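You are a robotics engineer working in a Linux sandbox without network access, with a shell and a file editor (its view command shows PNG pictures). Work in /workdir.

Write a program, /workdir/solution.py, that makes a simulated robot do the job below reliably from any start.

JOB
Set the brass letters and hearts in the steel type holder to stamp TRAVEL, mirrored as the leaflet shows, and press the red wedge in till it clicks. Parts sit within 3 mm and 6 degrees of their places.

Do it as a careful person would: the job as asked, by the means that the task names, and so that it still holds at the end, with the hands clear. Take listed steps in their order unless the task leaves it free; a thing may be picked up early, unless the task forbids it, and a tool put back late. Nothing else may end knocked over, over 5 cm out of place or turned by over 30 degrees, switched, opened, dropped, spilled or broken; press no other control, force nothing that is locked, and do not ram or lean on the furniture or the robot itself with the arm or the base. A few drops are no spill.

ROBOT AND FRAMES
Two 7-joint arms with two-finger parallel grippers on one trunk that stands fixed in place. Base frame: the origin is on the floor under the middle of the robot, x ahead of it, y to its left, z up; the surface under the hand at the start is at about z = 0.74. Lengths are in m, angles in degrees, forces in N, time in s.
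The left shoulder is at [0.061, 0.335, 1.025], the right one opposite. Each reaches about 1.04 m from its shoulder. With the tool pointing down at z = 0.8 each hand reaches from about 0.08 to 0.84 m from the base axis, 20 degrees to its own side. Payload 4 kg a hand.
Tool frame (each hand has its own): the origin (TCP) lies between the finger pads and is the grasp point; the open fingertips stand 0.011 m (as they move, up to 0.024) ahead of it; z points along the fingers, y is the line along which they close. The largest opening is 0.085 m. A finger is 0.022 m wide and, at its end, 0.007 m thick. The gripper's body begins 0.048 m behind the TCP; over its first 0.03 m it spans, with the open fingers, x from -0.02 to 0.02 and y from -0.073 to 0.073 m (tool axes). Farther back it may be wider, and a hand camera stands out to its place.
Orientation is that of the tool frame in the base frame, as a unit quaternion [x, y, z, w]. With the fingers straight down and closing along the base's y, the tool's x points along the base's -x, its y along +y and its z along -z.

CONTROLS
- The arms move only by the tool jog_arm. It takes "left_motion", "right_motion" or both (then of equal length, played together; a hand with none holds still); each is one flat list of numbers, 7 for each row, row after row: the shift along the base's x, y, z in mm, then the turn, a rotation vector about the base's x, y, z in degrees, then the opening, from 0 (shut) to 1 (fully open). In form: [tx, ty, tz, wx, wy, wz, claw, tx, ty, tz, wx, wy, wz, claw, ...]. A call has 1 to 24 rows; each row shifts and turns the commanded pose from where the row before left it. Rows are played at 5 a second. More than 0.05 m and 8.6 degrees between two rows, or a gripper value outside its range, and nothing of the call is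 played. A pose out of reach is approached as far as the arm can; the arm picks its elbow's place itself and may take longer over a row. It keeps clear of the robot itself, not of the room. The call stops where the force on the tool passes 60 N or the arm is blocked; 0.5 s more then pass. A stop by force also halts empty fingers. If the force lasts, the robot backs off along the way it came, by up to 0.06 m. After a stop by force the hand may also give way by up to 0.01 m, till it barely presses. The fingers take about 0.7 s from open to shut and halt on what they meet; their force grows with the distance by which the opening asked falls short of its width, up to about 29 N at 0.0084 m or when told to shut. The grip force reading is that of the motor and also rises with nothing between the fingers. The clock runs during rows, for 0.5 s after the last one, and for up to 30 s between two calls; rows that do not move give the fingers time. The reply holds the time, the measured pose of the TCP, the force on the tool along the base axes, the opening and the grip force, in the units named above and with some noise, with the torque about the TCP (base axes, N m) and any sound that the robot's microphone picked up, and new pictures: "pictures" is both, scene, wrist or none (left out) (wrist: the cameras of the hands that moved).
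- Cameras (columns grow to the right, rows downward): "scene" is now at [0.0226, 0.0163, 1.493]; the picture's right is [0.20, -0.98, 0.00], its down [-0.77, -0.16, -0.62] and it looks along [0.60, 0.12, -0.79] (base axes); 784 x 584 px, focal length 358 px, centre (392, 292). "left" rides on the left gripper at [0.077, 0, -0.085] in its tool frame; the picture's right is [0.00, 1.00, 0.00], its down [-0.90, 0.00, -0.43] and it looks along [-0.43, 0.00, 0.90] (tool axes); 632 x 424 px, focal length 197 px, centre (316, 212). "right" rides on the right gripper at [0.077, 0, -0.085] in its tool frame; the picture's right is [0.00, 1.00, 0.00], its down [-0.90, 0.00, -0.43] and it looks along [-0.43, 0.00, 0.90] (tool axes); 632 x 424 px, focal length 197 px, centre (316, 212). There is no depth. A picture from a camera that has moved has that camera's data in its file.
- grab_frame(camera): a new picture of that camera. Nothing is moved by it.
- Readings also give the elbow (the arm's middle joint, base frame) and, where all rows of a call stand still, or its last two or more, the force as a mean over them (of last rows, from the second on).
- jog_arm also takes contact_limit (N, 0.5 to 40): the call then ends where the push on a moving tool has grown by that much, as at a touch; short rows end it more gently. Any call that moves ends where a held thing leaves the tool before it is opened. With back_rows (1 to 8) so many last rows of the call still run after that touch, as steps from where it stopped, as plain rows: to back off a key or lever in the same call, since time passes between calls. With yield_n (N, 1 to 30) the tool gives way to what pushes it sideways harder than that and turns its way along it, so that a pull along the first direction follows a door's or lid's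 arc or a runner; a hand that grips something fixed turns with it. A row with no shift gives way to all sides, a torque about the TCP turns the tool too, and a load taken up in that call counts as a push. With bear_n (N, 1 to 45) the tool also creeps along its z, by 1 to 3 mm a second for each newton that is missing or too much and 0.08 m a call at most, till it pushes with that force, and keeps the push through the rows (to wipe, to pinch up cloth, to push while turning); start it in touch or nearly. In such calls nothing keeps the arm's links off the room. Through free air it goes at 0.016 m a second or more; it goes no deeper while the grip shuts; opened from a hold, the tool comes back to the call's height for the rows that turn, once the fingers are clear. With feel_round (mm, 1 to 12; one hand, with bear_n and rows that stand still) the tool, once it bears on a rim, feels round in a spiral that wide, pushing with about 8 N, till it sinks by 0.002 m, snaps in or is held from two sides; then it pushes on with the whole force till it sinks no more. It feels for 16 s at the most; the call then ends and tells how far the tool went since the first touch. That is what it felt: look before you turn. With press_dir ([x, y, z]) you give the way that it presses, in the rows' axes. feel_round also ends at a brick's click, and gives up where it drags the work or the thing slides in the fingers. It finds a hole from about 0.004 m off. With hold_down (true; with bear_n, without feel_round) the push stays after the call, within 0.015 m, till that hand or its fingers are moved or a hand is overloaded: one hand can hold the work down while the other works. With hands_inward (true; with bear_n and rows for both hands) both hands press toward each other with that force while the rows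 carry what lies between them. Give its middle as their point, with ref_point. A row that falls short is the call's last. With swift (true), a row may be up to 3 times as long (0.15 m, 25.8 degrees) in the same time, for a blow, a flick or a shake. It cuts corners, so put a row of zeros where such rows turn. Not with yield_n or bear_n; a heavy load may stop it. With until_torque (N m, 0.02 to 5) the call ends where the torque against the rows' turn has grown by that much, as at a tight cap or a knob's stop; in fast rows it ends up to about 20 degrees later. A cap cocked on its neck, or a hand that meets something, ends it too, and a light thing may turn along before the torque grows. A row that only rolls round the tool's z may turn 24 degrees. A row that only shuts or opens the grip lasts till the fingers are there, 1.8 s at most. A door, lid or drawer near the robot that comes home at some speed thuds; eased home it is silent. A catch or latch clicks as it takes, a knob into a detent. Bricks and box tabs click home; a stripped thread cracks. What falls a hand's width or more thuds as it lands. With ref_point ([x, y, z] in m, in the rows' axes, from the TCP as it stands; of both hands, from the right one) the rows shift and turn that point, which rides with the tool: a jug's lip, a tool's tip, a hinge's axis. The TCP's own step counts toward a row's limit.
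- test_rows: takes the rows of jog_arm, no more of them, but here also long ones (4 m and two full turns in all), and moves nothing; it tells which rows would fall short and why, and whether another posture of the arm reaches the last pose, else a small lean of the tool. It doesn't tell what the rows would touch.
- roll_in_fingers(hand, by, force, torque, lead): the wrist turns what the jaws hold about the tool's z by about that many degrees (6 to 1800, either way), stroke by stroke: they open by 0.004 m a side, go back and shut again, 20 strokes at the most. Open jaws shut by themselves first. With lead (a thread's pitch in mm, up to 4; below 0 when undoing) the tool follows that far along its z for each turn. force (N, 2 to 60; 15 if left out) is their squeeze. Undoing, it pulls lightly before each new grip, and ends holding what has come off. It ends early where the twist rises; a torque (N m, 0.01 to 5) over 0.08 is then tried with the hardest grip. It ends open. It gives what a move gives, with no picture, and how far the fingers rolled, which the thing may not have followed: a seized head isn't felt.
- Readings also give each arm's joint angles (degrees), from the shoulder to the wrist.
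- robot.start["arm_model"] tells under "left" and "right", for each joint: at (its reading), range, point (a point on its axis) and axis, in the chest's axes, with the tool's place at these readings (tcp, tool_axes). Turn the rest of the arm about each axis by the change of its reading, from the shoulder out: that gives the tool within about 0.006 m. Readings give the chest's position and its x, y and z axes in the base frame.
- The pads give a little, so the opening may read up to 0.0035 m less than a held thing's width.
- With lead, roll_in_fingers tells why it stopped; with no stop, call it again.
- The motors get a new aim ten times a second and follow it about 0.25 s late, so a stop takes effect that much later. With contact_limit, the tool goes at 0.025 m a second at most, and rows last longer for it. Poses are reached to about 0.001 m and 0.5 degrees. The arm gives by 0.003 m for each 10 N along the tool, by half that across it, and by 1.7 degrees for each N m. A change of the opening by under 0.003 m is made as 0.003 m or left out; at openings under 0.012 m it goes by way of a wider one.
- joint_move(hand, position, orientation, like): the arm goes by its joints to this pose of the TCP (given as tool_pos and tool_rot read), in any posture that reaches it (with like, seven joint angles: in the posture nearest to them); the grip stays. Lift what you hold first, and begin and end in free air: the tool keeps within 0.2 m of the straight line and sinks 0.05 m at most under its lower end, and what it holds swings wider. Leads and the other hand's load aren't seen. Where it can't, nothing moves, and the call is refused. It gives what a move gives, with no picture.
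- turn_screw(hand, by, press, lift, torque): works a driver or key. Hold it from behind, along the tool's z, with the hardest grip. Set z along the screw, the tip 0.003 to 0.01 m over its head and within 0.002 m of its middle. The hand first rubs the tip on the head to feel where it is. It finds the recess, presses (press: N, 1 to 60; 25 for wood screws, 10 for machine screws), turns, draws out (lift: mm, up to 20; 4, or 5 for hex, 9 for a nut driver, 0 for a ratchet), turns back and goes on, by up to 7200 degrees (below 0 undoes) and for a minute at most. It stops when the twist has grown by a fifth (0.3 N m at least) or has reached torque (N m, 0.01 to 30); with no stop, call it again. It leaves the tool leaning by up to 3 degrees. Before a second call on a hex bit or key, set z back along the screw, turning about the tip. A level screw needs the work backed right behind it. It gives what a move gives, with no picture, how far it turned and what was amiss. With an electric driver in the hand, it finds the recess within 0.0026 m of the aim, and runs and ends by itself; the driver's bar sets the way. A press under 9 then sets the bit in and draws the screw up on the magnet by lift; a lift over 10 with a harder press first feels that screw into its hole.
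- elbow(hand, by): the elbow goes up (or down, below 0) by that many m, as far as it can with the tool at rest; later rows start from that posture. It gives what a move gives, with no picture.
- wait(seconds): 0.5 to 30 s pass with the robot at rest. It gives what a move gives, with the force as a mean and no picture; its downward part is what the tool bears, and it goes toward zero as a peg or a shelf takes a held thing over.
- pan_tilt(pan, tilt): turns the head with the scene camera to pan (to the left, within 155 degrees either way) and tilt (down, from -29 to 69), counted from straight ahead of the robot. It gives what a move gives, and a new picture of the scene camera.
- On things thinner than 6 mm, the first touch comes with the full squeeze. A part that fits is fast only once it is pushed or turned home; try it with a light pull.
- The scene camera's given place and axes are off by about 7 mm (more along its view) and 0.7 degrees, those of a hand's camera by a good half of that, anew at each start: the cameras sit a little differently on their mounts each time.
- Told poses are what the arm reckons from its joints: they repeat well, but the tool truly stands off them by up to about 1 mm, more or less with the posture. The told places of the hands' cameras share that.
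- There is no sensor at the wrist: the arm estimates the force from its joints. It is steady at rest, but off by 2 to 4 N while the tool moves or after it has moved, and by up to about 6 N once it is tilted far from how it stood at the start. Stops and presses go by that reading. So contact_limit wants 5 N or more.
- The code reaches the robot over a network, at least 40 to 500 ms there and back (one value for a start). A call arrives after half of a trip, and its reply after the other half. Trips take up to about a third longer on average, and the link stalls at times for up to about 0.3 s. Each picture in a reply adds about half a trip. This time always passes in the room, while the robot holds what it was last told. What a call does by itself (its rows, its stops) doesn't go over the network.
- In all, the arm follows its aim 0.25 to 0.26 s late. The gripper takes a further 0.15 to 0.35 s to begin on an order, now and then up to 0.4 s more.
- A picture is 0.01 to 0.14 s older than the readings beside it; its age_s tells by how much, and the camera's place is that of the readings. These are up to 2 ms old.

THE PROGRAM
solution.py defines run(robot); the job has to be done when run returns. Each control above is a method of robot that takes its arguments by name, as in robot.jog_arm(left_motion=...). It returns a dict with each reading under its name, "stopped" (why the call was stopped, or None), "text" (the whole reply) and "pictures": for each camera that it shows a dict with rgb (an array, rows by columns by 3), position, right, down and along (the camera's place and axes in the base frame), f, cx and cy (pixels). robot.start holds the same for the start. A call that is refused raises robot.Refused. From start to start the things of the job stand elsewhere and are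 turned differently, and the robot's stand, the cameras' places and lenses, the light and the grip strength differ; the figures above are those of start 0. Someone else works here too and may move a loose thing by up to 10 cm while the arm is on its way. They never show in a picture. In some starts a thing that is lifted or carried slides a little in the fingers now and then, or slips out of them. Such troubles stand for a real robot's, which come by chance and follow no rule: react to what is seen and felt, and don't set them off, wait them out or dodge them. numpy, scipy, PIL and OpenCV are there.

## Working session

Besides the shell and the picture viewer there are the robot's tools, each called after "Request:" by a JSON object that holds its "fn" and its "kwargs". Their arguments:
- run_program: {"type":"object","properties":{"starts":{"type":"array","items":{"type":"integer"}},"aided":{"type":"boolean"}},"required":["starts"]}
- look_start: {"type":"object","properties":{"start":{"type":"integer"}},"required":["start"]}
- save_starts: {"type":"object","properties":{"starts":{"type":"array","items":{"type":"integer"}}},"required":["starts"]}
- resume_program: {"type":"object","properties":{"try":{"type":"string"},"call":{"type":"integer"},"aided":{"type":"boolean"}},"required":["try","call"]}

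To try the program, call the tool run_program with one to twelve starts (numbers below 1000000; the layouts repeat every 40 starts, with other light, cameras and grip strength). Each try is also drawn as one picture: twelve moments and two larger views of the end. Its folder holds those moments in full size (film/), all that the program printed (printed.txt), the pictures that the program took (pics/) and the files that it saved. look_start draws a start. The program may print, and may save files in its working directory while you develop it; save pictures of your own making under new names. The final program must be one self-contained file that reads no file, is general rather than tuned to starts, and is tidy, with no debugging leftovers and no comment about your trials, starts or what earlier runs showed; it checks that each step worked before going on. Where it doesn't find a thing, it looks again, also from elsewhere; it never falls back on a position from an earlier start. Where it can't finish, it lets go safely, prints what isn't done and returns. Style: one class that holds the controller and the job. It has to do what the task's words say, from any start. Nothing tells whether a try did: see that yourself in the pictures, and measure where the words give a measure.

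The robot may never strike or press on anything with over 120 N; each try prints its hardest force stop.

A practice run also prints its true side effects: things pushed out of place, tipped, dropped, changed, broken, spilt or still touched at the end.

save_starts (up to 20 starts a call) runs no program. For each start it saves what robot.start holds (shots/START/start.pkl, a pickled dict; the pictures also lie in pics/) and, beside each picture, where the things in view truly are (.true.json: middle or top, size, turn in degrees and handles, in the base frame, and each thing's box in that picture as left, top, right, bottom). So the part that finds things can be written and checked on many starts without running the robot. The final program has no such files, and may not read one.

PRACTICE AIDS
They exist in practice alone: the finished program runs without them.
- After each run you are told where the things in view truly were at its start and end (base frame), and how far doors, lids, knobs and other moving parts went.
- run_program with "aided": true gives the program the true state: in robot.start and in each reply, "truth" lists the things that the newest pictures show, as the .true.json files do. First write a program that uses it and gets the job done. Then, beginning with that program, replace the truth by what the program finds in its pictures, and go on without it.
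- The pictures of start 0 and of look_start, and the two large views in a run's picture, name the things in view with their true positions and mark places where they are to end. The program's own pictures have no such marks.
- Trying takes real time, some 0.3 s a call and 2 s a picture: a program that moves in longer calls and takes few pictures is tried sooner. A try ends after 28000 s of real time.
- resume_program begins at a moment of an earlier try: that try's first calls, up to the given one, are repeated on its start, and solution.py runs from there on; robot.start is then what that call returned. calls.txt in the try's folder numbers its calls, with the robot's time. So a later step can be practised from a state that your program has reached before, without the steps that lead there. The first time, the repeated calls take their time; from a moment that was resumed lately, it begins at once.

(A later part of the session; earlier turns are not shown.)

View /workdir/tmp/endm.png

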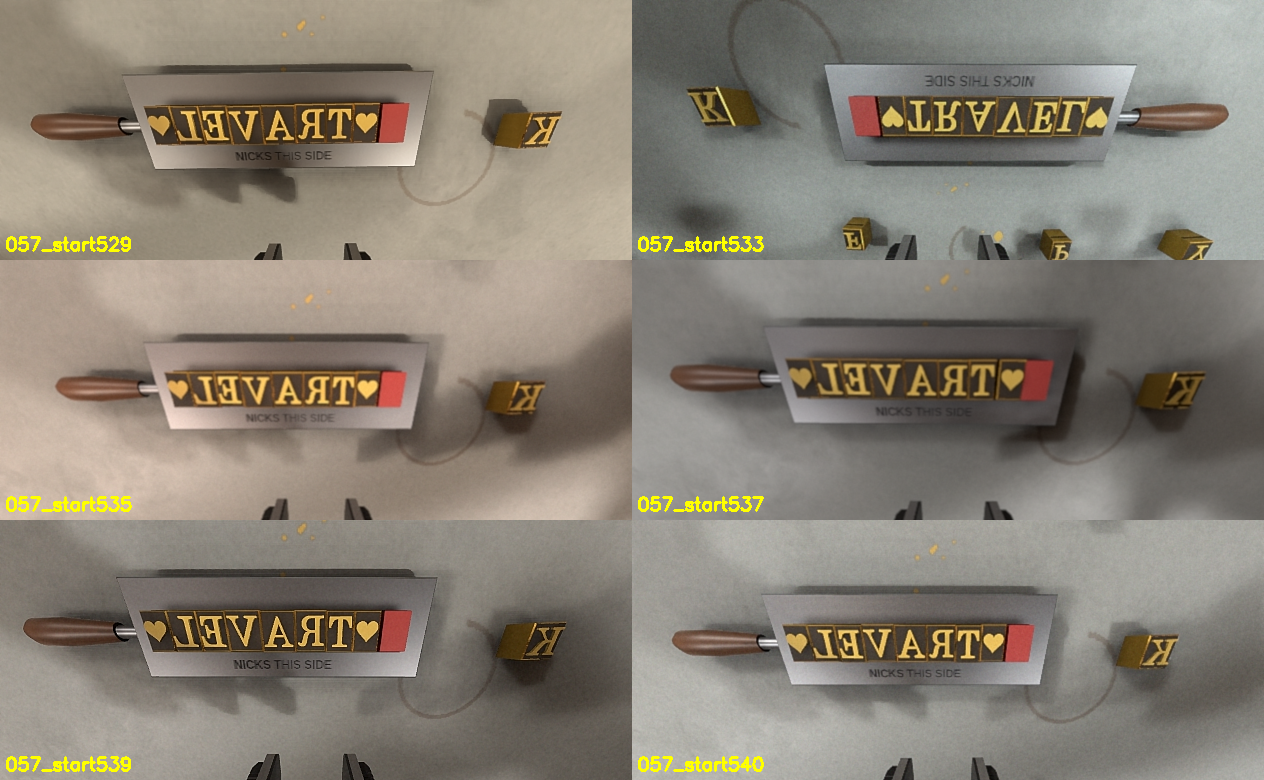

